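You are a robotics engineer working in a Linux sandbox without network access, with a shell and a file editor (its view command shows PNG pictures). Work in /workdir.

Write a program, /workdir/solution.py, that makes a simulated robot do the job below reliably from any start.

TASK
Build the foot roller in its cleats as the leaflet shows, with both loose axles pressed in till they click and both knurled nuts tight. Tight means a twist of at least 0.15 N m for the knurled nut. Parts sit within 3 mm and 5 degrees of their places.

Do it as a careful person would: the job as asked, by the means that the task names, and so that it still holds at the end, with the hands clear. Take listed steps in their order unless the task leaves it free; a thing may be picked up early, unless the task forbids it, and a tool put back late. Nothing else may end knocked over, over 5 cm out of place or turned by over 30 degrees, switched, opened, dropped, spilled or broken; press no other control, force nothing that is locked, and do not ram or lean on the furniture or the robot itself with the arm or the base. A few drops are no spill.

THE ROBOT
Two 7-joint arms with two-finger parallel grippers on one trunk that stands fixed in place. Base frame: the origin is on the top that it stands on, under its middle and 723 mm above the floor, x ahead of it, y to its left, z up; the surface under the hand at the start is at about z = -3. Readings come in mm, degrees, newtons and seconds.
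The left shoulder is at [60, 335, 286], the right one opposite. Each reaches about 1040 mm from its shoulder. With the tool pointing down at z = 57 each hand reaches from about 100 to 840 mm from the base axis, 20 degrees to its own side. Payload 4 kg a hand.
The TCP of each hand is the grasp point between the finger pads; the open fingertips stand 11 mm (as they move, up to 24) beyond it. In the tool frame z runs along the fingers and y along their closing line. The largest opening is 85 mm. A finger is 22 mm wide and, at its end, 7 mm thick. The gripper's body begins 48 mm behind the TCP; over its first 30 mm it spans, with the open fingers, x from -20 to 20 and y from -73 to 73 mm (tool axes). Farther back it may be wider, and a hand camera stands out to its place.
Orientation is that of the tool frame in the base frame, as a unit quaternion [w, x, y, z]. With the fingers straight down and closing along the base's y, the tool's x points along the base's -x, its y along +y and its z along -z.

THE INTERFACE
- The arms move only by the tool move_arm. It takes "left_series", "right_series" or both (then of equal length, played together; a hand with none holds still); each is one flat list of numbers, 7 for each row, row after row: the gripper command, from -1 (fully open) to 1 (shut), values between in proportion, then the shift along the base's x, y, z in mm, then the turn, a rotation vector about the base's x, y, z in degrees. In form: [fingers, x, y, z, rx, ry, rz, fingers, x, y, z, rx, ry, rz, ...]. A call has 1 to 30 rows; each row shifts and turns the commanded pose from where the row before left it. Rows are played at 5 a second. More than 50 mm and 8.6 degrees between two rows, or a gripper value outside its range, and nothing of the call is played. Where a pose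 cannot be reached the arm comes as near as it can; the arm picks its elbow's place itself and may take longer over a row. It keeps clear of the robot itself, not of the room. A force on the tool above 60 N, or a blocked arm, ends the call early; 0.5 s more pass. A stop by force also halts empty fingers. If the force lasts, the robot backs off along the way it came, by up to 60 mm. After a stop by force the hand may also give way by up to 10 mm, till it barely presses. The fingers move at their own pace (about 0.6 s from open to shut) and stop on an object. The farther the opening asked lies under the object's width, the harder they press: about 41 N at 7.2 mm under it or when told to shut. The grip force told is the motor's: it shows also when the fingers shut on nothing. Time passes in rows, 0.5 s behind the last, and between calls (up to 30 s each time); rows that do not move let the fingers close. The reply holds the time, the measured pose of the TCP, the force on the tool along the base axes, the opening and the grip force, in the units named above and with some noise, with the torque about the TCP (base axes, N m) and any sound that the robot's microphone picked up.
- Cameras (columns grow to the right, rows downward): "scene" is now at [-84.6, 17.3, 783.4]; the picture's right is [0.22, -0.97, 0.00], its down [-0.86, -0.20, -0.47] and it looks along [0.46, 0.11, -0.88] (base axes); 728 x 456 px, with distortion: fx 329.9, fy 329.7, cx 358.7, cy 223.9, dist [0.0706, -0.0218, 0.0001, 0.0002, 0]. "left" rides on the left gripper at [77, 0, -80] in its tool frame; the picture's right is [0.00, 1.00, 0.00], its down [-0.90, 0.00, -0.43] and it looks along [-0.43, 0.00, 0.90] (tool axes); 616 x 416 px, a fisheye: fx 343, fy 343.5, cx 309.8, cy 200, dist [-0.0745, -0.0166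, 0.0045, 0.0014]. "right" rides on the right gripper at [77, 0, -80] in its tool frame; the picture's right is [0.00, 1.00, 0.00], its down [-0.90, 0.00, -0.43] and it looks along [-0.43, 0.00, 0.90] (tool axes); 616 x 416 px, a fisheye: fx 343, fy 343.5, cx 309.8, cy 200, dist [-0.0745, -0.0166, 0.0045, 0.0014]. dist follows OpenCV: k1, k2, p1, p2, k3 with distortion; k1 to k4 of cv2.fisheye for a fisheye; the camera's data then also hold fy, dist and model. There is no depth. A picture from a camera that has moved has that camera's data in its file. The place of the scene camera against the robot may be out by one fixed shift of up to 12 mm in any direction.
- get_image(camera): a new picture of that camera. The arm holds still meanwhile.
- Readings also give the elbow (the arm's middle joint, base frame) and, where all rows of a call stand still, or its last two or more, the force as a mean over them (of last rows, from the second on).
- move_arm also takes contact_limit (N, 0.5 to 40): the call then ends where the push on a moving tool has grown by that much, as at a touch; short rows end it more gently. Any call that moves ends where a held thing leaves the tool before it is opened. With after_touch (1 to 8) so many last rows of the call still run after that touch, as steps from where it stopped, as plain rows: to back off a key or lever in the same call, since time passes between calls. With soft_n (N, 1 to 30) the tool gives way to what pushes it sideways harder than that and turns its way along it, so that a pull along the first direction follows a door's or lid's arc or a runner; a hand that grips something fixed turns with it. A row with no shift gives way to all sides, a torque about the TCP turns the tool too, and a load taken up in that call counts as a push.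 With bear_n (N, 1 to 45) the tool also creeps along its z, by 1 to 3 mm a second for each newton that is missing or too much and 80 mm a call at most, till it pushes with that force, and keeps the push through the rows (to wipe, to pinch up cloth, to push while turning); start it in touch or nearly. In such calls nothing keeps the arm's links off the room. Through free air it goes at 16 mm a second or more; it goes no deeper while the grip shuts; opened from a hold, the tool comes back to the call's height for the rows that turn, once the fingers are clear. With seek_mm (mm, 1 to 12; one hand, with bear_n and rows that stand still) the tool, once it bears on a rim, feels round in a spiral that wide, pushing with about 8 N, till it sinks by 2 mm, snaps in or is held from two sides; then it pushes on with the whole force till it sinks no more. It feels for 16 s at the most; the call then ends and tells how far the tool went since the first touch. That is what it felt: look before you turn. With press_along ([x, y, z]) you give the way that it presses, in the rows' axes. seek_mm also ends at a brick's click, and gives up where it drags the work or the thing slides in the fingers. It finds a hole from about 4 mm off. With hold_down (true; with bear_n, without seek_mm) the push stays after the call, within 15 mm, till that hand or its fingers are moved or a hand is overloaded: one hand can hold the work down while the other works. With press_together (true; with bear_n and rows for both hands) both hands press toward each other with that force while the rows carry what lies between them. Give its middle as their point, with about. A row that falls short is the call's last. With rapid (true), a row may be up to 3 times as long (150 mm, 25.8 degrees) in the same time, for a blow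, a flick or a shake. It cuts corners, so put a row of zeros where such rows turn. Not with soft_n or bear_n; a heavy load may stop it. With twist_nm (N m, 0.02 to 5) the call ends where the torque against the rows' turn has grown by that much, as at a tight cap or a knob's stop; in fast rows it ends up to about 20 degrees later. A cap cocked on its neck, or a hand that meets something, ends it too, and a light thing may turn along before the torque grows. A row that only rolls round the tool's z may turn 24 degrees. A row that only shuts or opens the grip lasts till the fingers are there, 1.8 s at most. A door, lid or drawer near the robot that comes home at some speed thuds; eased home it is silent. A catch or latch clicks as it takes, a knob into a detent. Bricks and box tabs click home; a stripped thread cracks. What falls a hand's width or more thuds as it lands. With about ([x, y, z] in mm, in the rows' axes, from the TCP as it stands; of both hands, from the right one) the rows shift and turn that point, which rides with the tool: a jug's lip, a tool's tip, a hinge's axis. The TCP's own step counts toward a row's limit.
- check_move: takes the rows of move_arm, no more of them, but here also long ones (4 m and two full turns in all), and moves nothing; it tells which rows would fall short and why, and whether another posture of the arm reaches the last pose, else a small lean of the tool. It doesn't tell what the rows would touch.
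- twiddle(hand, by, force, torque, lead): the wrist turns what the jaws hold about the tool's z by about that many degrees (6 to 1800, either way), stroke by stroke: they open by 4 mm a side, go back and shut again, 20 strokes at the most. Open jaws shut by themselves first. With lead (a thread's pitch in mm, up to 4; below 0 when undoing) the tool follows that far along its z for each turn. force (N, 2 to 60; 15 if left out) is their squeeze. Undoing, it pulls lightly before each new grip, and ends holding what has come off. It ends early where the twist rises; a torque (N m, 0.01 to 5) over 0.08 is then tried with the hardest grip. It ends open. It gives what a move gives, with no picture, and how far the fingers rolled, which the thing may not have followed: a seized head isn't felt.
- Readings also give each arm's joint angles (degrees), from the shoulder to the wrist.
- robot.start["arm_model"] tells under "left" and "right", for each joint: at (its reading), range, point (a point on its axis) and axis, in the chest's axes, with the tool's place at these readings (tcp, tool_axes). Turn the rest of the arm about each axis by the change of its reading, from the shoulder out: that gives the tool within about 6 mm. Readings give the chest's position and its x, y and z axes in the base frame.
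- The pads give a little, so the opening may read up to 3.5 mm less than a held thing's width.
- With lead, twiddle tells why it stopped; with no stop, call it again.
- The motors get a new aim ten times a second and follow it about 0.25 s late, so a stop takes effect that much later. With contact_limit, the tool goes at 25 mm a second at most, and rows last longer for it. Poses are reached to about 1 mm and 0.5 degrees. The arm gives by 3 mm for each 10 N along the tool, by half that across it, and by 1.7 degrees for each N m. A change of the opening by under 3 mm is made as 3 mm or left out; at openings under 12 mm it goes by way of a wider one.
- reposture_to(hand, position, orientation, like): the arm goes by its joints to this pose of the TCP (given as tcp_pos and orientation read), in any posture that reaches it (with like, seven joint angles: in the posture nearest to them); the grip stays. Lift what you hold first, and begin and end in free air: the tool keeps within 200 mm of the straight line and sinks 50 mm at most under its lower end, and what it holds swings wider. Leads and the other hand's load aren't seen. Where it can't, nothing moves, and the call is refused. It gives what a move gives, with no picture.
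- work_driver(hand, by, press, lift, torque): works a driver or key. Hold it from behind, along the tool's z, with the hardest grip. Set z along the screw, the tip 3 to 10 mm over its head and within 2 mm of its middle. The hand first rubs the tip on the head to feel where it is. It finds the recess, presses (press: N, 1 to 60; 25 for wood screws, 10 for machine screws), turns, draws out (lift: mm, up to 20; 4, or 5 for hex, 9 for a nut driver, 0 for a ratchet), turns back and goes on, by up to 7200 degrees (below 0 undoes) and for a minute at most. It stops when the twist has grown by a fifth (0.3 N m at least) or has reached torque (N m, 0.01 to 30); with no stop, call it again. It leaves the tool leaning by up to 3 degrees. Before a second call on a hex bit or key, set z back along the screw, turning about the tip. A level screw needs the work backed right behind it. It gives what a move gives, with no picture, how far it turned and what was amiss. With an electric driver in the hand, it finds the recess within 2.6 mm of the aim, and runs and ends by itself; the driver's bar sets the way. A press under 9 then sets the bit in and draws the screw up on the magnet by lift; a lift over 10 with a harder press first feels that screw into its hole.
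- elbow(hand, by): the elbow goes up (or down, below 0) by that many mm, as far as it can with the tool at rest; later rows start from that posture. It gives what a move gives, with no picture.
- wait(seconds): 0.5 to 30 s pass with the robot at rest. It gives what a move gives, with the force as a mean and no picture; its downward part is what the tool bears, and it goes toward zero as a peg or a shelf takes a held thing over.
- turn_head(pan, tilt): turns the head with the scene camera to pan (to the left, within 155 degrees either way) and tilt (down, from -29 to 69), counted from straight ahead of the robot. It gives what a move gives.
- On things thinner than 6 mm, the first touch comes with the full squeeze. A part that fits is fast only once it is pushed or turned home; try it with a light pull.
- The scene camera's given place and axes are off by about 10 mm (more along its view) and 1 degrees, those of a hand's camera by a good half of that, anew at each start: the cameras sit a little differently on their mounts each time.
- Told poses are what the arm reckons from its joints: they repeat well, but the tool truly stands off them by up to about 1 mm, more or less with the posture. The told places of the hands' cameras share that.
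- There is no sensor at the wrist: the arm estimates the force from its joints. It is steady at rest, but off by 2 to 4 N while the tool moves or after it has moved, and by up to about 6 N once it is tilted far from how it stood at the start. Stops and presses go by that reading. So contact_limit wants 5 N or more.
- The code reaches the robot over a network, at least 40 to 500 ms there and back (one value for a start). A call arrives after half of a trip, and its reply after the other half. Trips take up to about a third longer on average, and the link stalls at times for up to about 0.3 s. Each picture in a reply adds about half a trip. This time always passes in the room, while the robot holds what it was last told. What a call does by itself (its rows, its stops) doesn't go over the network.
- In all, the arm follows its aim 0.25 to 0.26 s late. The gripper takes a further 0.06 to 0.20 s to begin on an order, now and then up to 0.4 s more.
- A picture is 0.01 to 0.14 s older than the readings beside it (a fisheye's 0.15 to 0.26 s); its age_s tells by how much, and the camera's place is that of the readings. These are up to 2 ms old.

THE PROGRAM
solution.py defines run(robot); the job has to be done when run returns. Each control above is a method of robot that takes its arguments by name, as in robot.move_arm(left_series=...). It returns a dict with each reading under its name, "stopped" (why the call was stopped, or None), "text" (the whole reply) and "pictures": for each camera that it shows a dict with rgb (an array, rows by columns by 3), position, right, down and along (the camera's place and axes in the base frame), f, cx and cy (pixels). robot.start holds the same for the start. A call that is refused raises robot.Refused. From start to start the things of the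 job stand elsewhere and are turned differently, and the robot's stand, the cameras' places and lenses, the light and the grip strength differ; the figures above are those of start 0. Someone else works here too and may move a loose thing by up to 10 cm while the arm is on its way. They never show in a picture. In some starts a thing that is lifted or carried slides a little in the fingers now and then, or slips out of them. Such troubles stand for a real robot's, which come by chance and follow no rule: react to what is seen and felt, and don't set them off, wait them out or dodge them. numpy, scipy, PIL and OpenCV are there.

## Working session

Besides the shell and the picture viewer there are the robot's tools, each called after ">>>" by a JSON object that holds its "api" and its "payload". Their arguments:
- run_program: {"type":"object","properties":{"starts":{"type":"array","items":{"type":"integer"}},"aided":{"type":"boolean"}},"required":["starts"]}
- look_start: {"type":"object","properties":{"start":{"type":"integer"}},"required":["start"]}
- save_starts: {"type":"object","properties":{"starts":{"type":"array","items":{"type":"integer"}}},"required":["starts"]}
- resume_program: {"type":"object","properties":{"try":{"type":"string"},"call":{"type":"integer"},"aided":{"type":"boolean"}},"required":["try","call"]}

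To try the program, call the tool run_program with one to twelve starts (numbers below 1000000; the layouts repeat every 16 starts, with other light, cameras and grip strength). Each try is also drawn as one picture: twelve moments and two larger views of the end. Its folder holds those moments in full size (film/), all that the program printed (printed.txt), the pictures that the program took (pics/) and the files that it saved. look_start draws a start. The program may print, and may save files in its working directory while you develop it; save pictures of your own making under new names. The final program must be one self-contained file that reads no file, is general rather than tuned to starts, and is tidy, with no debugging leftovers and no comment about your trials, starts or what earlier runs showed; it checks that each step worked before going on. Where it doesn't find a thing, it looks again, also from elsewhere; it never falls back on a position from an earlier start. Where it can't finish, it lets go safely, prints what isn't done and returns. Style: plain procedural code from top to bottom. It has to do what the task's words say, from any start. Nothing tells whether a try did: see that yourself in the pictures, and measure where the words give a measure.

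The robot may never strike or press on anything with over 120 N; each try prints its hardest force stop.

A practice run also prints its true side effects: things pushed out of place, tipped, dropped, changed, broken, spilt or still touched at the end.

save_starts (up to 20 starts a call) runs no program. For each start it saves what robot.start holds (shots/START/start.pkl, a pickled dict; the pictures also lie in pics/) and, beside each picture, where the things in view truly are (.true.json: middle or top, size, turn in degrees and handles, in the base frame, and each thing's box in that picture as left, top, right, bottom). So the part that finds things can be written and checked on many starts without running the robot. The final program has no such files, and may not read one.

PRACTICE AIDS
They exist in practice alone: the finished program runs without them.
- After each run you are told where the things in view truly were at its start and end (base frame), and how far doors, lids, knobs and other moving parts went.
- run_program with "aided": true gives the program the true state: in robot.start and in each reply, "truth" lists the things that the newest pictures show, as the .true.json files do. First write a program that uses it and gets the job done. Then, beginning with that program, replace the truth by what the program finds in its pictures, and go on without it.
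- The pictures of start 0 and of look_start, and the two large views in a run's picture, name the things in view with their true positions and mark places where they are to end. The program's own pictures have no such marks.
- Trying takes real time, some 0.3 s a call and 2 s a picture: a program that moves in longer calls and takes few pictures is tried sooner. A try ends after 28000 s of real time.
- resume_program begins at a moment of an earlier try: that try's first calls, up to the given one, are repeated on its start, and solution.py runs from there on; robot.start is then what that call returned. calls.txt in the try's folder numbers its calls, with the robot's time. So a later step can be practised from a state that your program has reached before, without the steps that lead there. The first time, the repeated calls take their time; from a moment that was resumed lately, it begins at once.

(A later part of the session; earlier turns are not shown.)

```bash
cd /workdir && wc -l src/* && cat dev/build.sh && cat src/10_head* src/30_motion*
```

```text
  120 src/10_head.py
   77 src/20_pictures.py
  419 src/30_motion.py
   43 src/40_mat.py
   88 src/45_calib.py
  290 src/50_parts.py
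  110 src/55_survey.py
  266 src/60_grasp.py
  233 src/70_build.py
 1646 total
#!/bin/bash
# development build with logging
cd /workdir
(cat src/10_head.py; echo "_CONF = $(cat dev/conf.json)  # DEV"; cat dev/devtools.py $(ls src/[2-9]*.py) $1) > solution.py; python3 -m py_compile solution.py
"""Builds the foot roller in its cleats, in the order of the leaflet.

Lengths are in mm and angles in degrees, in the base frame unless told otherwise.
"""
from itertools import islice
from types import SimpleNamespace as Record

import cv2
import numpy as np
from scipy import ndimage
from scipy.optimize import least_squares
from scipy.spatial.transform import Rotation

UP = np.array([0.0, 0.0, 1.0])

# The robot.
SIDE = {"left": 1, "right": -1}
OTHER = {"left": "right", "right": "left"}
UPPER_ARM, FOREARM, HAND = 420.8, 314.3, 309.5
FULL_OPENING = 85.2
PALM = 47.0  # how far the gripper's body begins behind the TCP
GIVE = 0.5  # how far the arm's aim lies beyond the tool for each newton that it presses with
CAMERA_PLACE = np.array([77.0, 0.0, -80.0])  # in the tool frame

# The kit's proportions. The real sizes are these times job.scale, which is measured.
SIZES = {"fluted": (34, 27), "grooved": (35.4, 36), "nut": (25.6, 22), "axle": (12, 137),
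         "cheek": (216, 48, 16)}
BORES = {"fluted": 14.5, "grooved": 14, "cheek": 13}
TAPERS = {"axle": (1.7, 5)}  # by how much the ends narrow, and over what length
ROW = np.array([-1.5, -0.5, 0.5, 1.5]) * 52  # the axles' places along a cheek
MAT_THICKNESS, HOLE_DEPTH, STUD_HEIGHT = 14, 12, 134
THREAD_PITCH = 1.25
STROKE = 288.0  # how far the wrist turns a nut in one grip
TIGHT = 0.25  # N m; well over what is asked for, since the arm only estimates the twist
ONE_WAY_UP = ("axle", "nut")
GRIP_DEPTH = {"axle": 65, "fluted": 17, "grooved": 19, "cheek": 12, "nut": 14}
UPRIGHT = (20, 20, 0.3, 0.01, 0.01, 10)  # how far a standing part may shift and turn in a fit
ATTEMPTS = 6  # at each step
CELL = 2.0  # the mesh of the maps that parts are sought in

# What the program has found out so far; run() fills it.
job = Record()


class Trouble(Exception):
    """A step did not work."""


# ------------------------------------------------------------------ geometry

def unit(v):
    v = np.asarray(v, float)
    return v / np.maximum(np.linalg.norm(v, axis=-1, keepdims=True), 1e-12)


def length(v):
    return np.linalg.norm(v, axis=-1)


def wrap(angle, period=360.0):
    return (angle + period / 2) % period - period / 2


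def heading(v):
    return np.degrees(np.arctan2(v[1], v[0]))


def angle_between(a, b):
    return np.degrees(np.arccos(np.clip(unit(a) @ unit(b), -1, 1)))


def about_z(angle):
    c, s = np.cos(np.radians(angle)), np.sin(np.radians(angle))
    return np.array([[c, -s, 0], [s, c, 0], [0, 0, 1]])


def about_y(angle):
    c, s = np.cos(np.radians(angle)), np.sin(np.radians(angle))
    return np.array([[c, 0, s], [0, 1, 0], [-s, 0, c]])


def turn_matrix(vector):
    return Rotation.from_rotvec(vector, degrees=True).as_matrix()


def turn_vector(matrix):
    return Rotation.from_matrix(matrix).as_rotvec(degrees=True)


def tool_axes(yaw, pitch=0.0):
    """Fingers down, then pitched about the closing line; pitch above 0 lowers the camera."""
    return about_z(yaw) @ about_y(180 - pitch)


def across(axis):
    """Two unit vectors square to the axis and to each other."""
    first = unit(np.cross(axis, np.eye(3)[np.argmin(np.abs(axis))]))
    return first, np.cross(axis, first)


def ring(axis, count):
    """Unit vectors spread evenly round the axis."""
    first, second = across(axis)
    angles = np.arange(count) * 2 * np.pi / count
    return np.outer(np.cos(angles), first) + np.outer(np.sin(angles), second)


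def grid(xs, ys, z=0.0):
    x, y = np.meshgrid(xs, ys, indexing="ij")
    return np.stack([x, y, np.full(x.shape, float(z))], axis=-1)


def from_frame(frame, points):
    return frame.centre + np.asarray(points, float) @ frame.axes.T


def to_frame(frame, points):
    return (np.asarray(points, float) - frame.centre) @ frame.axes


# ------------------------------------------------------------------ room to move

def box(centre, axes, half):
    return Record(centre=np.asarray(centre, float), axes=axes, half=np.asarray(half, float))


def cylinder(centre, axis, radius, height):
    """Like a box, but half holds two numbers: the radius and half the height."""
    return box(centre, np.column_stack([*across(axis), axis]), [radius, height / 2])


def post(foot, radius, height):
    return cylinder(np.asarray(foot) + UP * height / 2, UP, radius, height)


def distance(solid, points):
    """How far the points lie outside a box or cylinder; below 0 inside it."""
    local = np.abs(to_frame(solid, points))
    if len(solid.half) == 2:
        local = np.stack([length(local[..., :2]), local[..., 2]], axis=-1)
    beyond = local - solid.half
    return length(np.maximum(beyond, 0)) + np.minimum(beyond.max(axis=-1), 0)


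def gap(balls, solids):
    """The least room between balls (rows of x, y, z, radius) and solids."""
    return min((np.min(distance(s, balls[:, :3]) - balls[:, 3]) for s in solids), default=1e3)


def fingertips(opening):
    """How far the fingertips stand beyond the TCP; they swing on links of 57 mm."""
    return np.sqrt(57**2 - (opening / 2 - 5.5) ** 2) - 32.7


def finger_balls(pose, opening):
    """Balls that fill out the fingers as they go from this opening to 14 mm less."""
    inner, tip = opening / 2, fingertips(max(opening - 14, 0))
    outline = [(inner + 3.5, tip - 3, 3.5, 8), (inner + 6.5, tip - 11, 6.5, 6),
               (inner + 6.5, tip - 20, 6.5, 6), (inner + 6.5, tip - 30, 6.5, 6),
               (inner + 8, tip - 46, 8, 8), (inner + 22, tip - 49, 9, 8),
               (inner / 2 + 46, -48, 10, 8), (64, -72, 10, 9), (25, -60, 14, 8)]
    balls = np.array([(x * wide, side * y, z, radius) for y, z, radius, wide in outline
                      for x in (-1, 0, 1) for side in (-1, 1)])
    return np.column_stack([from_frame(pose, balls[:, :3]), balls[:, 3]])


def body_balls(pose):
    """Balls that fill out the gripper's body, its camera and the wrist behind them."""
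    balls = np.array([(0, 0, -72, 25), (0, 0, -105, 40), (0, 0, -140, 40), (-42, 0, -95, 21),
                      (-42, 0, -118, 21), (84, 0, -100, 23), (55, 0, -112, 12),
                      (60, 25, -155, 32), (60, -25, -155, 32), (0, 0, -185, 44),
                      (0, 0, -230, 44), (0, 0, -270, 48)], float)
    return np.column_stack([from_frame(pose, balls[:, :3]), balls[:, 3]])


def part_balls(part):
    """Balls that fill out a part."""
    if part.kind == "cheek":
        radius = part.half[2]
        local = grid(np.linspace(-1, 1, 16), [-1, 0, 1]).reshape(-1, 3) * (part.half - radius)
    else:
        radius = 5.0
        local = np.vstack([(part.half[0] - radius) * ring(UP, 8) + level * (part.half[1] - radius) * UP
                           for level in np.linspace(-1, 1, 2 + int(part.half[1] / 7))])
    return np.column_stack([from_frame(part, local), np.full(len(local), radius)])


def carried(pose, held):
    """The part that is held so in the tool frame, in the base frame."""
    return Record(**{**vars(held), "centre": from_frame(pose, held.centre), "axes": pose.axes @ held.axes})


def in_hand(pose, part):
    """The part in the tool frame."""
    return Record(**{**vars(part), "centre": to_frame(pose, part.centre), "axes": pose.axes.T @ part.axes})


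def shoulder(hand):
    return np.array([60.0, 330.0 * SIDE[hand], 285.8])


def arm_pose(hand, joints):
    """The tool's pose at these joint angles, with balls that fill out upper arm and forearm."""
    side = SIDE[hand]
    axes = about_z(-side * joints[0]) @ about_y(joints[1])
    elbow = shoulder(hand) + UPPER_ARM * axes[:, 2]
    axes = axes @ about_z(side * joints[2]) @ about_y(joints[3])
    wrist = elbow + FOREARM * axes[:, 2]
    axes = axes @ about_z(side * joints[4]) @ about_y(joints[5]) @ about_z(side * joints[6] + 180)
    line = np.vstack([np.linspace(shoulder(hand), elbow, 8)[2:], np.linspace(elbow, wrist, 6)])
    return Record(centre=wrist + HAND * axes[:, 2], axes=axes,
                  balls=np.column_stack([line, np.full(len(line), 56.0)]))


def posture(hand, pose):
    """Joint angles that reach the pose with the elbow on top, clear of their limits, or None."""
    reach = pose.centre - HAND * pose.axes[:, 2] - shoulder(hand)
    cosine = (reach @ reach - UPPER_ARM**2 - FOREARM**2) / (2 * UPPER_ARM * FOREARM)
    bend = np.degrees(np.arccos(np.clip(cosine, -1, 1)))
    if not 18 < bend < 141 or length(reach[:2]) < 110 or abs(heading(reach)) > 110:
        return None
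    lean = angle_between(reach, UP) - heading([UPPER_ARM + FOREARM * cosine,
                                               FOREARM * np.sqrt(1 - cosine**2)])
    rest = (about_z(heading(reach)) @ about_y(lean + bend)).T @ pose.axes @ about_z(180)
    swivel = wrap(heading(rest[:, 2]), 180)
    rest = about_z(-swivel) @ rest
    nod = heading([rest[2, 2], rest[0, 2]])
    roll = heading((about_y(-nod) @ rest)[:, 0])
    if abs(nod) > 112 or abs(roll) > 165 or (abs(nod) < 14 and abs(swivel) > 12):
        return None
    side = SIDE[hand]
    return np.array([-side * heading(reach), lean, 0, bend, side * swivel, nod, side * roll])


def surroundings(hand):
    """The walls round the table, the leaflet, the head's column and the other arm."""
    mat = job.mat
    deep, wide = mat.half
    solids = [box(from_frame(mat, [0, side * (wide + 305), 0]), mat.axes, [2000, 100, 2000])
              for side in (-1, 1)]
    solids.append(box(from_frame(mat, [deep + 310, 0, 0]), mat.axes, [100, 2000, 2000]))
    solids += [job.leaflet, post([15, 0, 0], 65, 850), post(shoulder(OTHER[hand]) * [1, 1, 0], 52, 400)]
    other = arm_pose(OTHER[hand], joints_of(OTHER[hand]))
    line = [*other.balls[[0, 5, 11], :3], other.centre + 25 * other.axes[:, 2]]
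    for start, end, radius in zip(line, line[1:], (56, 56, 90)):
        solids.append(cylinder((start + end) / 2, unit(end - start), radius, length(end - start) + 50))
    return solids


def arm_room(hand, joints, around):
    """The least room that arm and gripper's body have to the surroundings."""
    pose = arm_pose(hand, joints)
    body = body_balls(pose)
    return min(gap(np.vstack([pose.balls, body]), around),
               gap(body, [post(shoulder(hand) * [1, 1, 0], 52, 340)]))


def hand_room(hand, pose, opening, solids):
    """The least room that the gripper, and what it carries, has to the solids."""
    balls = [finger_balls(pose, opening), body_balls(pose)]
    if job.held[hand] is not None:
        balls.append(part_balls(carried(pose, job.held[hand])))
    return gap(np.vstack(balls), solids)


def obstacles(but=None):
    """The table, the mat and all that stands on them."""
    mat = job.mat
    solids = [box([400, 0, job.table - 100], np.eye(3), [3000, 3000, 100]),
              box(mat.centre - 50 * UP, mat.axes, [*mat.half, 50]), job.leaflet]
    solids += [post(shoulder(hand) * [1, 1, 0], 50, 340) for hand in SIDE]
    return solids + job.fixed + job.sockets + [part for part in job.parts if part is not but]


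# ------------------------------------------------------------------ moving

def tool(hand):
    w, x, y, z = job.now[hand + "_orientation"]
    return Record(centre=np.array(job.now[hand + "_tcp_pos"], float),
                  axes=Rotation.from_quat([x, y, z, w]).as_matrix())


def joints_of(hand):
    return np.array(job.now[hand + "_joint angles"], float)


def width(hand):
    return job.now[hand + "_grip_width"]


def shifted(pose, by):
    return Record(centre=pose.centre + by, axes=pose.axes)


def turned(pose, angle):
    return Record(centre=pose.centre, axes=about_z(angle) @ pose.axes)


def at_height(pose, z):
    return shifted(pose, UP * (z - pose.centre[2]))


def note(reply):
    job.now = reply
    job.heard += str(reply.get("heard") or "")
    if "left the tool" in (reply["stopped"] or ""):
        job.held = dict.fromkeys(SIDE)
    log(reply)  # DEV
    return reply


def play(hand, rows, **options):
    """Plays rows of shift and turn with the present grip. Returns why it stopped early, or None."""
    grip = 1 - 2 * job.opening[hand] / FULL_OPENING
    for first in range(0, len(rows), 30):
        series = [float(number) for row in rows[first:first + 30] for number in (grip, *row)]
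        stopped = note(job.robot.move_arm(**{hand + "_series": series}, **options))["stopped"]
        if stopped:
            return stopped
    return None


def move(hand, goal, step=45.0, rest=0, **options):
    """Goes straight to the goal, easing in and out. Returns why it stopped early, or None."""
    start = job.aim[hand]
    way = np.concatenate([goal.centre - start.centre, turn_vector(goal.axes @ start.axes.T)])
    need = max(length(way[:3]) / step, length(way[3:]) / 8.0)
    shares = np.ones(max(int(np.ceil(need)), 1))
    if need > 0.4 and step > 10:
        shares = np.array([0.4, *np.ones(max(int(np.ceil(need - 1.2)), 0)), 0.6, 0.2])
    stopped = play(hand, np.outer([*shares / shares.sum(), *[0] * rest], way), **options)
    if stopped and "contact_limit" in options:
        job.aim[hand] = shifted(goal, unit(way[:3]) * (unit(way[:3]) @ (tool(hand).centre - goal.centre)))
    else:
        job.aim[hand] = tool(hand) if stopped else goal
    return stopped


def press(hand, force, rows, **options):
    """Presses straight down with this force for so many rows, and eases off again."""
    stopped = move(hand, job.aim[hand], rest=rows, bear_n=force, **options)
    if not stopped:
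        job.aim[hand] = shifted(tool(hand), -GIVE * job.now[hand + "_wrist_force"][2] * UP)
        move(hand, tool(hand), 8)


def go(hand, goal):
    """A straight move through free air, made good once if it ends off the mark."""
    for tolerance in (1.6, 6):
        stopped = move(hand, goal)
        if stopped:
            raise Trouble(f"the {hand} hand was stopped ({stopped})")
        here = tool(hand)
        if max(length(here.centre - goal.centre), 2 * length(turn_vector(here.axes.T @ goal.axes))) < tolerance:
            return
        say("   off the mark", here.centre - goal.centre, turn_vector(here.axes.T @ goal.axes))  # DEV
        job.aim[hand] = here
    raise Trouble(f"the {hand} hand does not get where it was sent")


def set_fingers(hand, opening):
    job.opening[hand] = min(opening, FULL_OPENING)
    move(hand, job.aim[hand], rest=1)
    return width(hand)


def swing(hand, goal, joints):
    """Goes by the joints to the goal, in the given posture. False if the robot refuses.

    The robot keeps to short ways and tilts a load only so far at a time, so it goes in stages.
    """
    way = np.linspace(joints_of(hand), joints, 25)
    stages, last = [], tool(hand)
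    for between in way[1:-2]:
        pose = arm_pose(hand, between)
        if (length(pose.centre - last.centre) > 400
                or (job.held[hand] is not None and angle_between(pose.axes[2], last.axes[2]) > 42)):
            stages.append((pose, between))
            last = pose
    for pose, like in [*stages, (goal, joints)]:
        x, y, z, w = Rotation.from_matrix(pose.axes).as_quat().tolist()
        try:
            stopped = note(job.robot.reposture_to(hand=hand, position=pose.centre.tolist(),
                                                  orientation=[w, x, y, z], like=like.tolist()))["stopped"]
        except job.robot.Refused:
            say("   refused", hand, joints_of(hand), like)  # DEV
            return False
        job.aim[hand] = tool(hand) if stopped else pose
        if stopped:
            raise Trouble(f"the {hand} arm was stopped ({stopped})")
    return True


def swing_is_clear(hand, start, end):
    """Whether arm, hand and load keep their distance on the way between two postures."""
    around, solids = surroundings(hand), obstacles()
    least = min(5, arm_room(hand, start, around) - 1)
    lowest = min(arm_pose(hand, joints).centre[2] for joints in (start, end)) - 40
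    count = int(np.abs(end - start) @ [1, 1, 1, 1, 0.5, 0.5, 0.3] / 4) + 3
    for share in np.linspace(0, 1, count)[1:]:
        joints = start + share * (end - start)
        pose, margin = arm_pose(hand, joints), 8 + 15 * np.sin(np.pi * share)
        if (pose.centre[2] < lowest or arm_room(hand, joints, around) < least
                or hand_room(hand, pose, width(hand), solids + around) < margin):
            return False
    return True


def line_is_clear(hand, start, end, margin, elbow_room=5):
    """Whether the arm can follow a straight line, with this much room round hand and load."""
    around, solids = surroundings(hand), obstacles()
    shift, turn = end.centre - start.centre, turn_vector(end.axes @ start.axes.T)
    before = None
    for share in np.linspace(0, 1, int(length(shift) / 18 + length(turn) / 8) + 2)[1:]:
        pose = Record(centre=start.centre + share * shift, axes=turn_matrix(share * turn) @ start.axes)
        joints = posture(hand, pose)
        if (joints is None or (before is not None and np.abs(joints - before).max() > 45)
                or arm_room(hand, joints, around) < elbow_room
                or hand_room(hand, pose, width(hand), solids + around) < margin):
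            return False
        before = joints
    return True


def stations(hand):
    """Postures that an arm may pass through, lowest first. In the last it is out of the way."""
    side = SIDE[hand]
    roll = np.clip(joints_of(hand)[6], -120, 120)
    return [np.array([inward - side * job.mat.yaw, lean, 0, bend, 0, nod, roll])
            for inward, lean, bend, nod in ((20, 0, 103, 77), (45, 8, 92, 80), (15, -2, 88, 94),
                                            (12, -3, 55, 70))]


def swing_to(hand, goal, joints):
    """Swings to the goal, by way of a station if need be. False if no way is clear."""
    start = joints_of(hand)
    if swing_is_clear(hand, start, joints):
        return swing(hand, goal, joints)
    for station in stations(hand):
        for roll in (start[6] / 2 + joints[6] / 2, start[6], joints[6]):
            station[6] = roll
            if swing_is_clear(hand, start, station) and swing_is_clear(hand, station, joints):
                return swing(hand, arm_pose(hand, station), station) and swing(hand, goal, joints)
    return False


def rise(hand, z):
    """Lifts the hand straight up toward the height z, as far as it can go."""
    start = job.aim[hand]
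    for height in np.arange(z, start.centre[2] + 10, -30):
        if line_is_clear(hand, start, at_height(start, height), -2):
            return go(hand, at_height(start, height))


def park(hand):
    """Puts the arm up out of the other's way."""
    if job.parked[hand]:
        return
    joints = stations(hand)[-1]
    if not swing_to(hand, arm_pose(hand, joints), joints):
        rise(hand, 360)
        if not swing_to(hand, arm_pose(hand, joints), joints):
            raise Trouble(f"the {hand} arm has no clear way up")
    job.parked[hand] = True


def reaches(hand, pose):
    """Whether the arm can hold the tool at this pose, once the other arm is out of the way."""
    joints = posture(hand, pose)
    if joints is None:
        return False
    return arm_room(hand, joints, surroundings(hand)[:-3] + [post(shoulder(OTHER[hand]), 60, 470)]) > 10


def can_stand(hand, pose, opening, margin=10):
    return reaches(hand, pose) and hand_room(hand, pose, opening, obstacles()) > margin


def travel(hand, goal):
    """Takes the hand through free air to the goal, over what is in the way.

    It goes straight only where the elbow, which then picks its own place, has room to spare.
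    """
    park(OTHER[hand])
    job.parked[hand] = False
    joints = posture(hand, goal)
    if joints is None:
        raise Trouble(f"the {hand} hand cannot reach there")
    start, now = job.aim[hand], joints_of(hand)
    if (np.abs(joints - now)[[1, 3, 4, 5, 6]].max() < 35 and abs(now[2]) < 10
            and length(goal.centre - start.centre) < 220 and line_is_clear(hand, start, goal, 9, 50)):
        return go(hand, goal)
    for height in (0, 250, 330, 400):
        rise(hand, height)
        over = at_height(goal, max(height, goal.centre[2]))
        while over.centre[2] > goal.centre[2] and not (posture(hand, over) is not None
                                                       and line_is_clear(hand, over, goal, 4)):
            over = at_height(goal, max(over.centre[2] - 30, goal.centre[2]))
        if swing_to(hand, over, posture(hand, over)):
            return go(hand, goal) if over.centre[2] > goal.centre[2] else None
    raise Trouble(f"the {hand} hand has no clear way there")


def look(camera):
    """A new picture, with a hand camera's pose set right once its mount is known."""
    view = make_view(job.robot.get_image(camera=camera)["pictures"][camera])
    view.camera = camera
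    if camera in SIDE:
        view.opening = width(camera)
        view.tool = tool(camera)
    keep(view)  # DEV
    return remounted(view, job.mount[camera]) if camera in job.mount else view


def remounted(view, mount):
    """The view with its camera shifted (mount[:3]) and turned (mount[3:]) in its own axes."""
    return Record(**{**vars(view), "centre": from_frame(view, mount[:3]),
                     "axes": view.axes @ turn_matrix(mount[3:])})


def camera_pose(place, yaw, pitch):
    """The tool's pose that has the hand camera at this place."""
    axes = tool_axes(yaw, pitch)
    return Record(centre=place - axes @ CAMERA_PLACE, axes=axes)


def look_from(hand, poses):
    """A picture from the first of the poses that the hand can get to, or None."""
    for pose in poses:
        if can_stand(hand, pose, width(hand), 15):
            try:
                travel(hand, pose)
            except Trouble:
                continue
            move(hand, pose)
            return look(hand)
    return None
```

```bash
cd /workdir && cat src/60_grasp*
```

```text
# ------------------------------------------------------------------ planning a grip

def grip_pose(part, axes, offset):
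    """The tool's pose that has the part's middle at this offset from the TCP."""
    return Record(centre=part.centre - axes @ offset, axes=axes)


def top_offset(part):
    """Where the middle of an upright part lies in the tool frame when it is held for fitting."""
    return UP * (fingertips(2 * part.half[-2]) - GRIP_DEPTH[part.kind] + part.half[-1])


def has_failed(hand, pose):
    return any(grip.hand == hand and length(grip.pose.centre - pose.centre) < 20
               and length(turn_vector(grip.pose.axes.T @ pose.axes)) < 20 for grip in job.failed)


def make_grip(hand, part, axes, offset, breadth):
    """A grip that is come down on from above. Its room is below 0 if that cannot be."""
    pose, closing = grip_pose(part, axes, offset), axes[:, 1]
    way_up = unit(UP - closing[2] * closing) * (90 if part.kind == "axle" and tilt_of(part) < 45 else 55)
    grip = Record(hand=hand, pose=pose, over=shifted(pose, way_up), offset=offset, breadth=breadth,
                  opening=breadth + 14, room=-1.0)
    if reaches(hand, pose) and can_stand(hand, grip.over, grip.opening) and not has_failed(hand, pose):
        grip.room = min(hand_room(hand, shifted(pose, share * way_up), grip.opening, obstacles(part))
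                        for share in (0, 0.5))
    return grip


def top_grip(hands, part):
    """The best grip from which one of the hands can fit the part as it stands, or None."""
    home = tool_axes(job.mat.yaw + 180)
    if part.kind == "cheek":
        choices = [part.axes @ tool_axes(yaw) for yaw in (0, 180)]
    elif tilt_of(part) < 8 and (part.axes[2, 2] > 0 or part.kind not in ONE_WAY_UP):
        choices = [about_z(turn) @ home for turn in range(-180, 180, 15)]
    else:
        return None
    grips = [make_grip(hand, part, axes, top_offset(part), 2 * part.half[-2])
             for hand in hands for axes in choices]
    return max((grip for grip in grips if grip.room > 1), default=None,
               key=lambda grip: (min(grip.room, 6) - length(turn_vector(grip.pose.axes.T @ home)) / 45
                                 - 3 * job.parked[grip.hand]))


def deepest_grip(hand, part, yaw, pitches, depths, breadth, off_middle):
    """The deepest grip in which the fingertips end less than these depths under the part's middle.

    Of the two pitches and depths, the first are for taking the part, the second for setting it down.
    """
    tips, slants, axes = fingertips(breadth), np.radians(pitches), tool_axes(yaw, pitches[0])
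    for ahead in np.arange(tips - 17, tips - 2.5, 1.5):
        for aside in (0, 2, -2, 4, -4) + (6, -6, 8, -8) * (part.kind == "axle"):
            lowest = (tips - ahead) * np.cos(slants) + 11 * np.abs(np.sin(slants)) - aside * np.sin(slants)
            if (lowest < depths).all():
                offset = np.array([aside, 0, ahead]) - off_middle * part.axes[:, 2] @ axes
                grip = make_grip(hand, part, axes, offset, breadth)
                if grip.room > 1.5:
                    return Record(**vars(grip), then=pitches[1])
    return None


def turning_grips(hand, part, upright):
    """Grips by which the hand can put the part down upright, or else on its side; easiest first.

    The part turns about the closing line as the tool goes from the grip's pitch to its "then".
    """
    radius, half = part.half
    axis = part.axes[:, 2]
    yaws = job.mat.yaw + np.arange(0, 360, 30) if tilt_of(part) < 8 else heading(axis) + np.array([0, 180])
    ways = []
    for yaw in yaws:
        for down in [-axis] if part.kind in ONE_WAY_UP else [axis, -axis]:
            along = heading([-down[2], down @ about_z(yaw)[:, 0]])
            for goal in [0] if upright else [-90, 90]:
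                ways += [(yaw, pitch, wrap(pitch - along + goal), 2 * radius) for pitch in range(-65, 50, 5)]
        if not upright and tilt_of(part) > 80 and part.kind != "axle":
            ways += [(yaw + 90, pitch, pitch, 2 * half) for pitch in range(-60, 50, 15)]
    ways = [way for way in ways if -66 < way[2] < 48]
    ways.sort(key=lambda way: max(abs(way[1]), abs(way[2])) + abs(wrap(way[0] - 180)) / 30)
    for off_middle in (0, 40, -40) if part.kind == "axle" else (0,):
        point = part.centre + off_middle * axis
        ground = ground_level(point + 15 * ring(UP, 8)).min()
        depths = (point[2] - ground - 0.5, (half if upright else radius) - 0.5)
        for yaw, pitch, then, breadth in ways:
            if reaches(hand, Record(centre=point + 12 * UP, axes=tool_axes(yaw, pitch))):
                grip = deepest_grip(hand, part, yaw, (pitch, then), depths, breadth, off_middle)
                if grip is not None:
                    yield grip


def free_spots(part, upright):
    """Places on the mat with room round them, those on the part's way to the cleats first.

    An axle stands only in a socket.
    """
    others = [other for other in job.parts if other is not part]
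    if part.kind == "axle" and upright:
        return [socket.centre - socket.half[1] * UP for socket in job.sockets
                if clear_of(others, socket.centre, 3)]
    deep, wide = job.mat.half - max(40, part.half[1] + 5)
    spots = from_frame(job.mat, grid(np.arange(-deep, deep, 30), np.arange(-wide, wide, 30))).reshape(-1, 3)
    room = np.min([distance(solid, spots + 8 * UP) for solid in job.fixed + job.sockets + others], axis=0)
    cost = length(spots - part.centre) + 0.8 * length(spots - job.base.centre) - 6 * np.minimum(room, 70)
    return [spots[i] for i in np.argsort(cost) if room[i] > 34]


def leads_on(part, hands):
    """Whether one of the hands reaches the part if it stands, or any hand can stand it up if it lies."""
    if tilt_of(part) > 45:
        return any(next(turning_grips(hand, part, True), None) for hand in SIDE)
    pose = grip_pose(part, tool_axes(job.mat.yaw + 180), top_offset(part))
    return any(reaches(hand, pose) and reaches(hand, shifted(pose, 90 * UP)) for hand in hands)


def landing(grip, part, upright, hands):
    """The grip at which to set the part down, so that it can be taken further; or None."""
    held = in_hand(grip.pose, part)
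    start = posture(grip.hand, grip.pose)
    for spot in free_spots(part, upright)[:40]:
        options = []
        for yaw in job.mat.yaw + np.arange(0, 360, 30):
            axes = tool_axes(yaw, grip.then)
            put = carried(Record(centre=spot, axes=axes), held)
            put.centre = spot + UP * put.half[int(upright)]
            joints = posture(grip.hand, grip_pose(put, axes, grip.offset))
            if joints is not None:
                options.append((np.abs(joints - start) @ [1, 1, 1, 1, 1, 1, 0.5], axes, put))
        beside = [solid for solid in obstacles(part)[2:] if distance(solid, spot) > 1]
        for _, axes, put in sorted(options, key=lambda option: option[0]):
            release = make_grip(grip.hand, put, axes, grip.offset, grip.breadth)
            if release.room > 0 and gap(part_balls(put), beside) > 9 and leads_on(put, hands):
                return release
    return None


def plan_shift(part, hands):
    """A grip and a landing that bring the part nearer to standing ready for one of the hands."""
    if part.kind == "cheek":
        return None
    for upright in (True, False):
        for hand in sorted(SIDE, key=lambda hand: length(part.centre - shoulder(hand)) + 200 * job.parked[hand]):
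            for grip in islice(turning_grips(hand, part, upright), 4):
                release = landing(grip, part, upright, hands)
                if release is not None:
                    return grip, release
    return None


# ------------------------------------------------------------------ taking a part

def look_closely(grip, part):
    """Goes to just above the grip. Returns the part as the hand's camera has it from there."""
    job.opening[grip.hand] = grip.opening
    travel(grip.hand, grip.over)
    set_fingers(grip.hand, grip.opening)
    _DEV.tag = "hover " + part.kind  # DEV
    view = look(grip.hand)
    upright = tilt_of(part) < 8
    seen = fit_part(part, [view], (4, 3, 2, 1.5), UPRIGHT if upright else (5, 5, 0.05, 0.3, 0.3, 5))
    say("   hover", grip.hand, part.kind, seen.centre, "moved", seen.centre - part.centre, "match", seen.match, "grow", getattr(seen, "grow", 0), "grip", heading(grip.pose.axes[:, 0]), angle_between(grip.pose.axes[:, 0], UP) - 90, grip.offset, grip.room)  # DEV
    if seen.match < 0.3:
        raise Trouble(f"the {part.kind} is not where it was")
    if upright and part.kind == "nut" and hole_at_top([view], seen):
        flip(seen)
    return seen


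def take(grip, part):
    """Grips the part and lifts it. False if a close look shows that it lies the other way round."""
    hand = grip.hand
    job.failed.append(grip)
    seen = look_closely(grip, part)
    if seen.axes[:, 2] @ part.axes[:, 2] < 0:
        flip(part)
        return False
    turn = about_z(turn_vector(seen.axes @ part.axes.T)[2] if part.kind == "cheek" or tilt_of(part) > 8 else 0)
    pose = Record(centre=seen.centre + turn @ (grip.pose.centre - part.centre), axes=turn @ grip.pose.axes)
    way_up = unit(grip.over.centre - grip.pose.centre)
    go(hand, shifted(pose, grip.over.centre - grip.pose.centre - 20 * way_up))
    short = 0
    if move(hand, pose, contact_limit=9):
        short = (tool(hand).centre - pose.centre) @ way_up
        go(hand, shifted(pose, (short + 1.5) * way_up))
    if short > 2.5 or abs(set_fingers(hand, 0) - grip.breadth) > 4.5:
        set_fingers(hand, grip.opening)
        go(hand, shifted(pose, grip.over.centre - grip.pose.centre))
        raise Trouble(f"the fingers did not get the {part.kind}")
    held = in_hand(tool(hand), seen)
    say("   held", held.centre, "width", width(hand), grip.breadth, job.now[hand + "_wrist_force"], job.now[hand + "_finger_force"])  # DEV
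    held.centre[1] = 0
    held.source = Record(hand=hand, pose=job.aim[hand], over=shifted(job.aim[hand], 55 * UP))
    job.held[hand] = held
    job.parts = [other for other in job.parts if other is not part]
    job.failed.pop()
    _DEV.tag = "A " + part.kind  # DEV
    look(hand)  # DEV
    go(hand, held.source.over)
    return True


def lower(hand, goal, step=4.0):
    """Feels the way down to the goal with a part. Returns how far above it something is met."""
    stopped = move(hand, goal, step, contact_limit=8)
    if job.held[hand] is None or width(hand) < 6:
        raise Trouble("the part has slipped out of the fingers")
    return tool(hand).centre[2] - goal.centre[2] if stopped else 0.0


def seek(hand, force, reach):
    """Feels round for the hole or peg under the held part, and pushes the part on with this force."""
    press(hand, force, 4, seek_mm=reach, press_along=[0, 0, -1])


def let_go(hand, z):
    """Opens the fingers and draws them straight up to the height z."""
    if job.opening[hand] == 0:
        set_fingers(hand, width(hand) + 14)
    job.held[hand] = None
    go(hand, at_height(job.aim[hand], z))


def set_down(release):
    """Sets what the hand holds down, on the ground or into its socket, and lets go of it."""
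    hand, held = release.hand, job.held[release.hand]
    job.failed.append(release)
    travel(hand, release.over)
    job.failed.pop()
    upright = tilt_of(carried(release.pose, held)) < 8
    short = lower(hand, shifted(release.pose, 0.7 * UP))
    for reach in (5, 10):
        if held.kind == "axle" and upright and short > 15:
            seek(hand, 10, reach)
            short = tool(hand).centre[2] - release.pose.centre[2]
            say("   socket", tool(hand).centre - release.pose.centre)  # DEV
    part = carried(tool(hand), held)
    if upright and part.kind != "cheek":
        part = standing(part.kind, part.centre)
    job.parts.append(part)
    let_go(hand, part.centre[2] + part.half[-1] * upright + 60)


def fetch(kind, hands):
    """Gets a part of this kind into one of the hands, held from above. Returns that hand."""
    for _ in range(7):
        parts = sorted((part for part in job.parts if part.kind == kind),
                       key=lambda part: length(part.centre - job.base.centre))
        ready = ((part, top_grip(hands, part)) for part in parts)
        part, grip = next((pair for pair in ready if pair[1] is not None), (None, None))
        if grip is not None:
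            if take(grip, part):
                return grip.hand
            continue
        movable = ((part, plan_shift(part, hands)) for part in parts)
        part, plan = next((pair for pair in movable if pair[1] is not None), (None, None))
        if plan is not None:
            say("   shift", part.kind, "tilt", tilt_of(part), "to", plan[1].pose.centre, plan[0].then)  # DEV
            if take(plan[0], part):
                set_down(plan[1])
        elif job.failed:
            job.failed.clear()
        else:
            break
    raise Trouble(f"no {kind} is to be had")
```

```bash
cd /workdir && cat src/70_build*
```

```text
# ------------------------------------------------------------------ fitting a part

def seat(hand, step, offset):
    """The tool's pose when the step's part, held at this offset, is in its place.

    The fingers close across the row of axles; for a nut the wrist is wound back for a long stroke.
    """
    top = job.top[hand]
    middle = from_frame(top, np.array([step.place, 0, step.level + SIZES[step.kind][-1] / 2]) * job.scale)
    yaw = heading(middle - shoulder(hand)) + STROKE / 2 if step.kind == "nut" else heading(top.axes[:, 0])
    axes = tool_axes(yaw + 180)
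    return Record(centre=middle - axes @ offset, axes=axes)


def lead_in(step):
    """How far above its place the step's part is when it first can meet the work."""
    return (HOLE_DEPTH if step.kind == "axle" else STUD_HEIGHT - step.level) * job.scale


def hands_for(step):
    """The hands that can fit the step's part."""
    hands = []
    for hand in SIDE:
        home = seat(hand, step, top_offset(make_part(step.kind, job.base.centre)))
        poses = [shifted(home, up * UP) for up in (max(lead_in(step) - 90, 0), lead_in(step) + 30)]
        if step.kind == "nut":
            poses += [turned(home, -angle) for angle in np.linspace(0, STROKE, 7)]
        if all(reaches(hand, pose) for pose in poses):
            hands.append(hand)
    return hands


def height_over(hand, pose):
    return tool(hand).centre[2] - pose.centre[2]


def clicked():
    return "snap" in job.heard or "click" in job.heard


def press_axle(hand, step, home):
    """Presses the axle into its hole till it clicks."""
    job.heard = ""
    for reach in (5, 10):
        lower(hand, shifted(home, 2 * UP), 3)
        full(hand, home)  # DEV
        if height_over(hand, home) > lead_in(step) - 3:
            seek(hand, 45, reach)
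            full(hand, home)  # DEV
        if not clicked():
            press(hand, 45, 8)
            full(hand, home)  # DEV
        if clicked():
            return
        move(hand, shifted(job.aim[hand], 20 * UP))
        go(hand, at_height(home, job.aim[hand].centre[2]))
    raise Trouble("the axle did not click in")


def slide_on(hand, step, home):
    """Slides a roller or the cheek down the axles, to its place or till the palm is near their ends."""
    axle_top = SIZES["axle"][1] - HOLE_DEPTH if step.kind == "fluted" else STUD_HEIGHT
    lowest = job.top[hand].centre[2] + axle_top * job.scale - PALM + 5
    goal = at_height(home, max(lowest, home.centre[2] - 5))
    for _ in range(3):
        short = lower(hand, goal)
        full(hand, home)  # DEV
        if short < 2 or height_over(hand, home) < 3:
            return
        seek(hand, 10, 6)
        full(hand, home)  # DEV
        go(hand, shifted(job.aim[hand], 3 * UP))
        goal = at_height(job.aim[hand], goal.centre[2])
    raise Trouble(f"the {step.kind} does not go down")


def roll(hand, angle, sink=0.0, **options):
    """Rolls the hand clockwise while it sinks by so much. Returns how far it got."""
    start, count = job.aim[hand], int(abs(angle) / 24.01) + 1
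    way = np.array([0, 0, -sink, 0, 0, -angle])
    if play(hand, [way / count] * count, **options):
        job.aim[hand] = tool(hand)
        rolled = heading(start.axes[:, 0]) - heading(tool(hand).axes[:, 0])
        return angle / 2 + wrap(rolled - angle / 2)
    job.aim[hand] = turned(shifted(start, way[:3]), -angle)
    return angle


def twist(hand):
    return job.now[hand + "_torque"][2]


def tighten(hand, opening):
    """Twists the nut by small steps with the hardest grip, then opens. Returns the twist that it bore."""
    set_fingers(hand, 0)
    before = twist(hand)
    for _ in range(14):
        roll(hand, 0.7)
        say("      twist", twist(hand) - before)  # DEV
        if twist(hand) - before > 2 * TIGHT:
            break
    loaded = twist(hand)
    set_fingers(hand, opening)
    say("      borne", loaded - twist(hand))  # DEV
    return loaded - twist(hand)


def screw_nut(hand, step, home):
    """Runs the nut down its stud, stroke by stroke, and tightens it on the cheek.

    A nut that binds within its first turns is cocked: that stroke is undone.
    """
    height = min(lower(hand, home, 2), lead_in(step))
    full(hand, home)  # DEV
    knurls, advance = width(hand), 0.0
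    for stroke in range(14):
        angle = roll(hand, STROKE, 1.3 if stroke else 2.3, twist_nm=0.2)
        say("   stroke", angle, advance, "real", round(time.time() - _DEV.t)); full(hand, home)  # DEV
        if angle != STROKE and advance < 3:
            roll(hand, -angle)
            continue
        advance += angle / 360 * THREAD_PITCH
        if angle == STROKE:
            set_fingers(hand, knurls + 11)
        elif tighten(hand, knurls + 11) > TIGHT:
            return
        roll(hand, -angle)
        move(hand, shifted(home, max(height - advance, 0) * UP))
        if set_fingers(hand, knurls - 5) < knurls - 3.5:
            job.held[hand] = None
            raise Trouble("the nut has fallen off its stud")
    set_fingers(hand, 0)
    raise Trouble("the nut does not take to its thread")


def do_step(step):
    hand = fetch(step.kind, hands_for(step))
    home = seat(hand, step, job.held[hand].centre)
    fitted = carried(home, job.held[hand])
    over = shifted(home, (lead_in(step) + 16) * UP)
    travel(hand, over)
    _DEV.tag = "B " + step.kind  # DEV
    look(hand)  # DEV
    checkpoint("over")  # DEV
    fit = {"axle": press_axle, "nut": screw_nut}.get(step.kind, slide_on)
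    if step.kind == "nut" and _DEV.conf.get("no_screw"): fit = lambda *a: (lower(hand, home, 2), full(hand, home))  # DEV
    try:
        fit(hand, step, home)
    except Trouble:
        go(hand, at_height(job.aim[hand], over.centre[2]))
        raise
    job.fixed.append(fitted)
    job.steps.remove(step)
    let_go(hand, job.top[hand].centre[2] + STUD_HEIGHT + 55)


def put_back(hand):
    if job.held[hand] is not None and width(hand) > 6:
        set_down(job.held[hand].source)
    job.held[hand] = None


def recover(attempt):
    """After a mishap: puts back what is still held, and looks for all loose parts again."""
    for hand in SIDE:
        put_back(hand)
    survey((0, 50, -50)[attempt % 3])


def leaflet_steps():
    """What goes where, in the leaflet's order; levels count from the base cheek's top."""
    inner, outer = ROW[[2, 1]], ROW[[3, 0]]
    stack = 4 * SIZES["fluted"][1]
    plan = [("axle", place, -HOLE_DEPTH) for place in inner]
    plan += [("fluted", place, layer * stack / 4) for layer in range(4) for place in inner]
    plan += [("grooved", place, layer * stack / 3) for layer in range(3) for place in outer]
    plan += [("cheek", 0, stack)] + [("nut", place, stack + SIZES["cheek"][2]) for place in outer]
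    return [Record(kind=kind, place=place, level=level) for kind, place, level in plan]


def build():
    """Works through the steps. After a mishap it looks round again and takes the step anew."""
    while job.steps:
        checkpoint("step")  # DEV
        job.failed = []
        for attempt in range(ATTEMPTS):
            try:
                if attempt:
                    recover(attempt - 1)
                do_step(job.steps[0])
                break
            except (Trouble, job.robot.Refused) as trouble:
                print(f"Mishap: {trouble}")
                say("TROUBLE", trouble)  # DEV
                checkpoint("trouble")  # DEV
                if attempt == ATTEMPTS - 1 or not job.steps:
                    return


def withdraw():
    """Puts back what is still held, and takes both hands away from the work."""
    for hand in sorted(SIDE, key=job.parked.get):
        for action in (put_back, park):
            try:
                action(hand)
            except (Trouble, job.robot.Refused) as trouble:
                print(f"Mishap: {trouble}")


def run(robot):
    vars(job).clear()
    robot = Counted(robot)  # DEV
    job.robot, job.now = robot, robot.start
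    job.aim = {hand: tool(hand) for hand in SIDE}
    job.opening = dict.fromkeys(SIDE, FULL_OPENING)
    job.held, job.parked = dict.fromkeys(SIDE), dict.fromkeys(SIDE, False)
    job.mount, job.top, job.parts, job.sockets = {}, {}, [], []
    job.steps, job.heard = leaflet_steps(), ""
    if resumed(): return build(), withdraw(), say("DONE", len(job.steps), "left")  # DEV
    try:
        learn_workplace()
    except (Trouble, robot.Refused) as trouble:
        print(f"Nothing is built: {trouble}")
        return
    build()
    withdraw()
    say("DONE", len(job.steps), "left, real", round(time.time() - _DEV.t))  # DEV
    if job.steps:
        print("Not fitted: " + ", ".join(step.kind for step in job.steps))
    else:
        print("The foot roller is built.")
```

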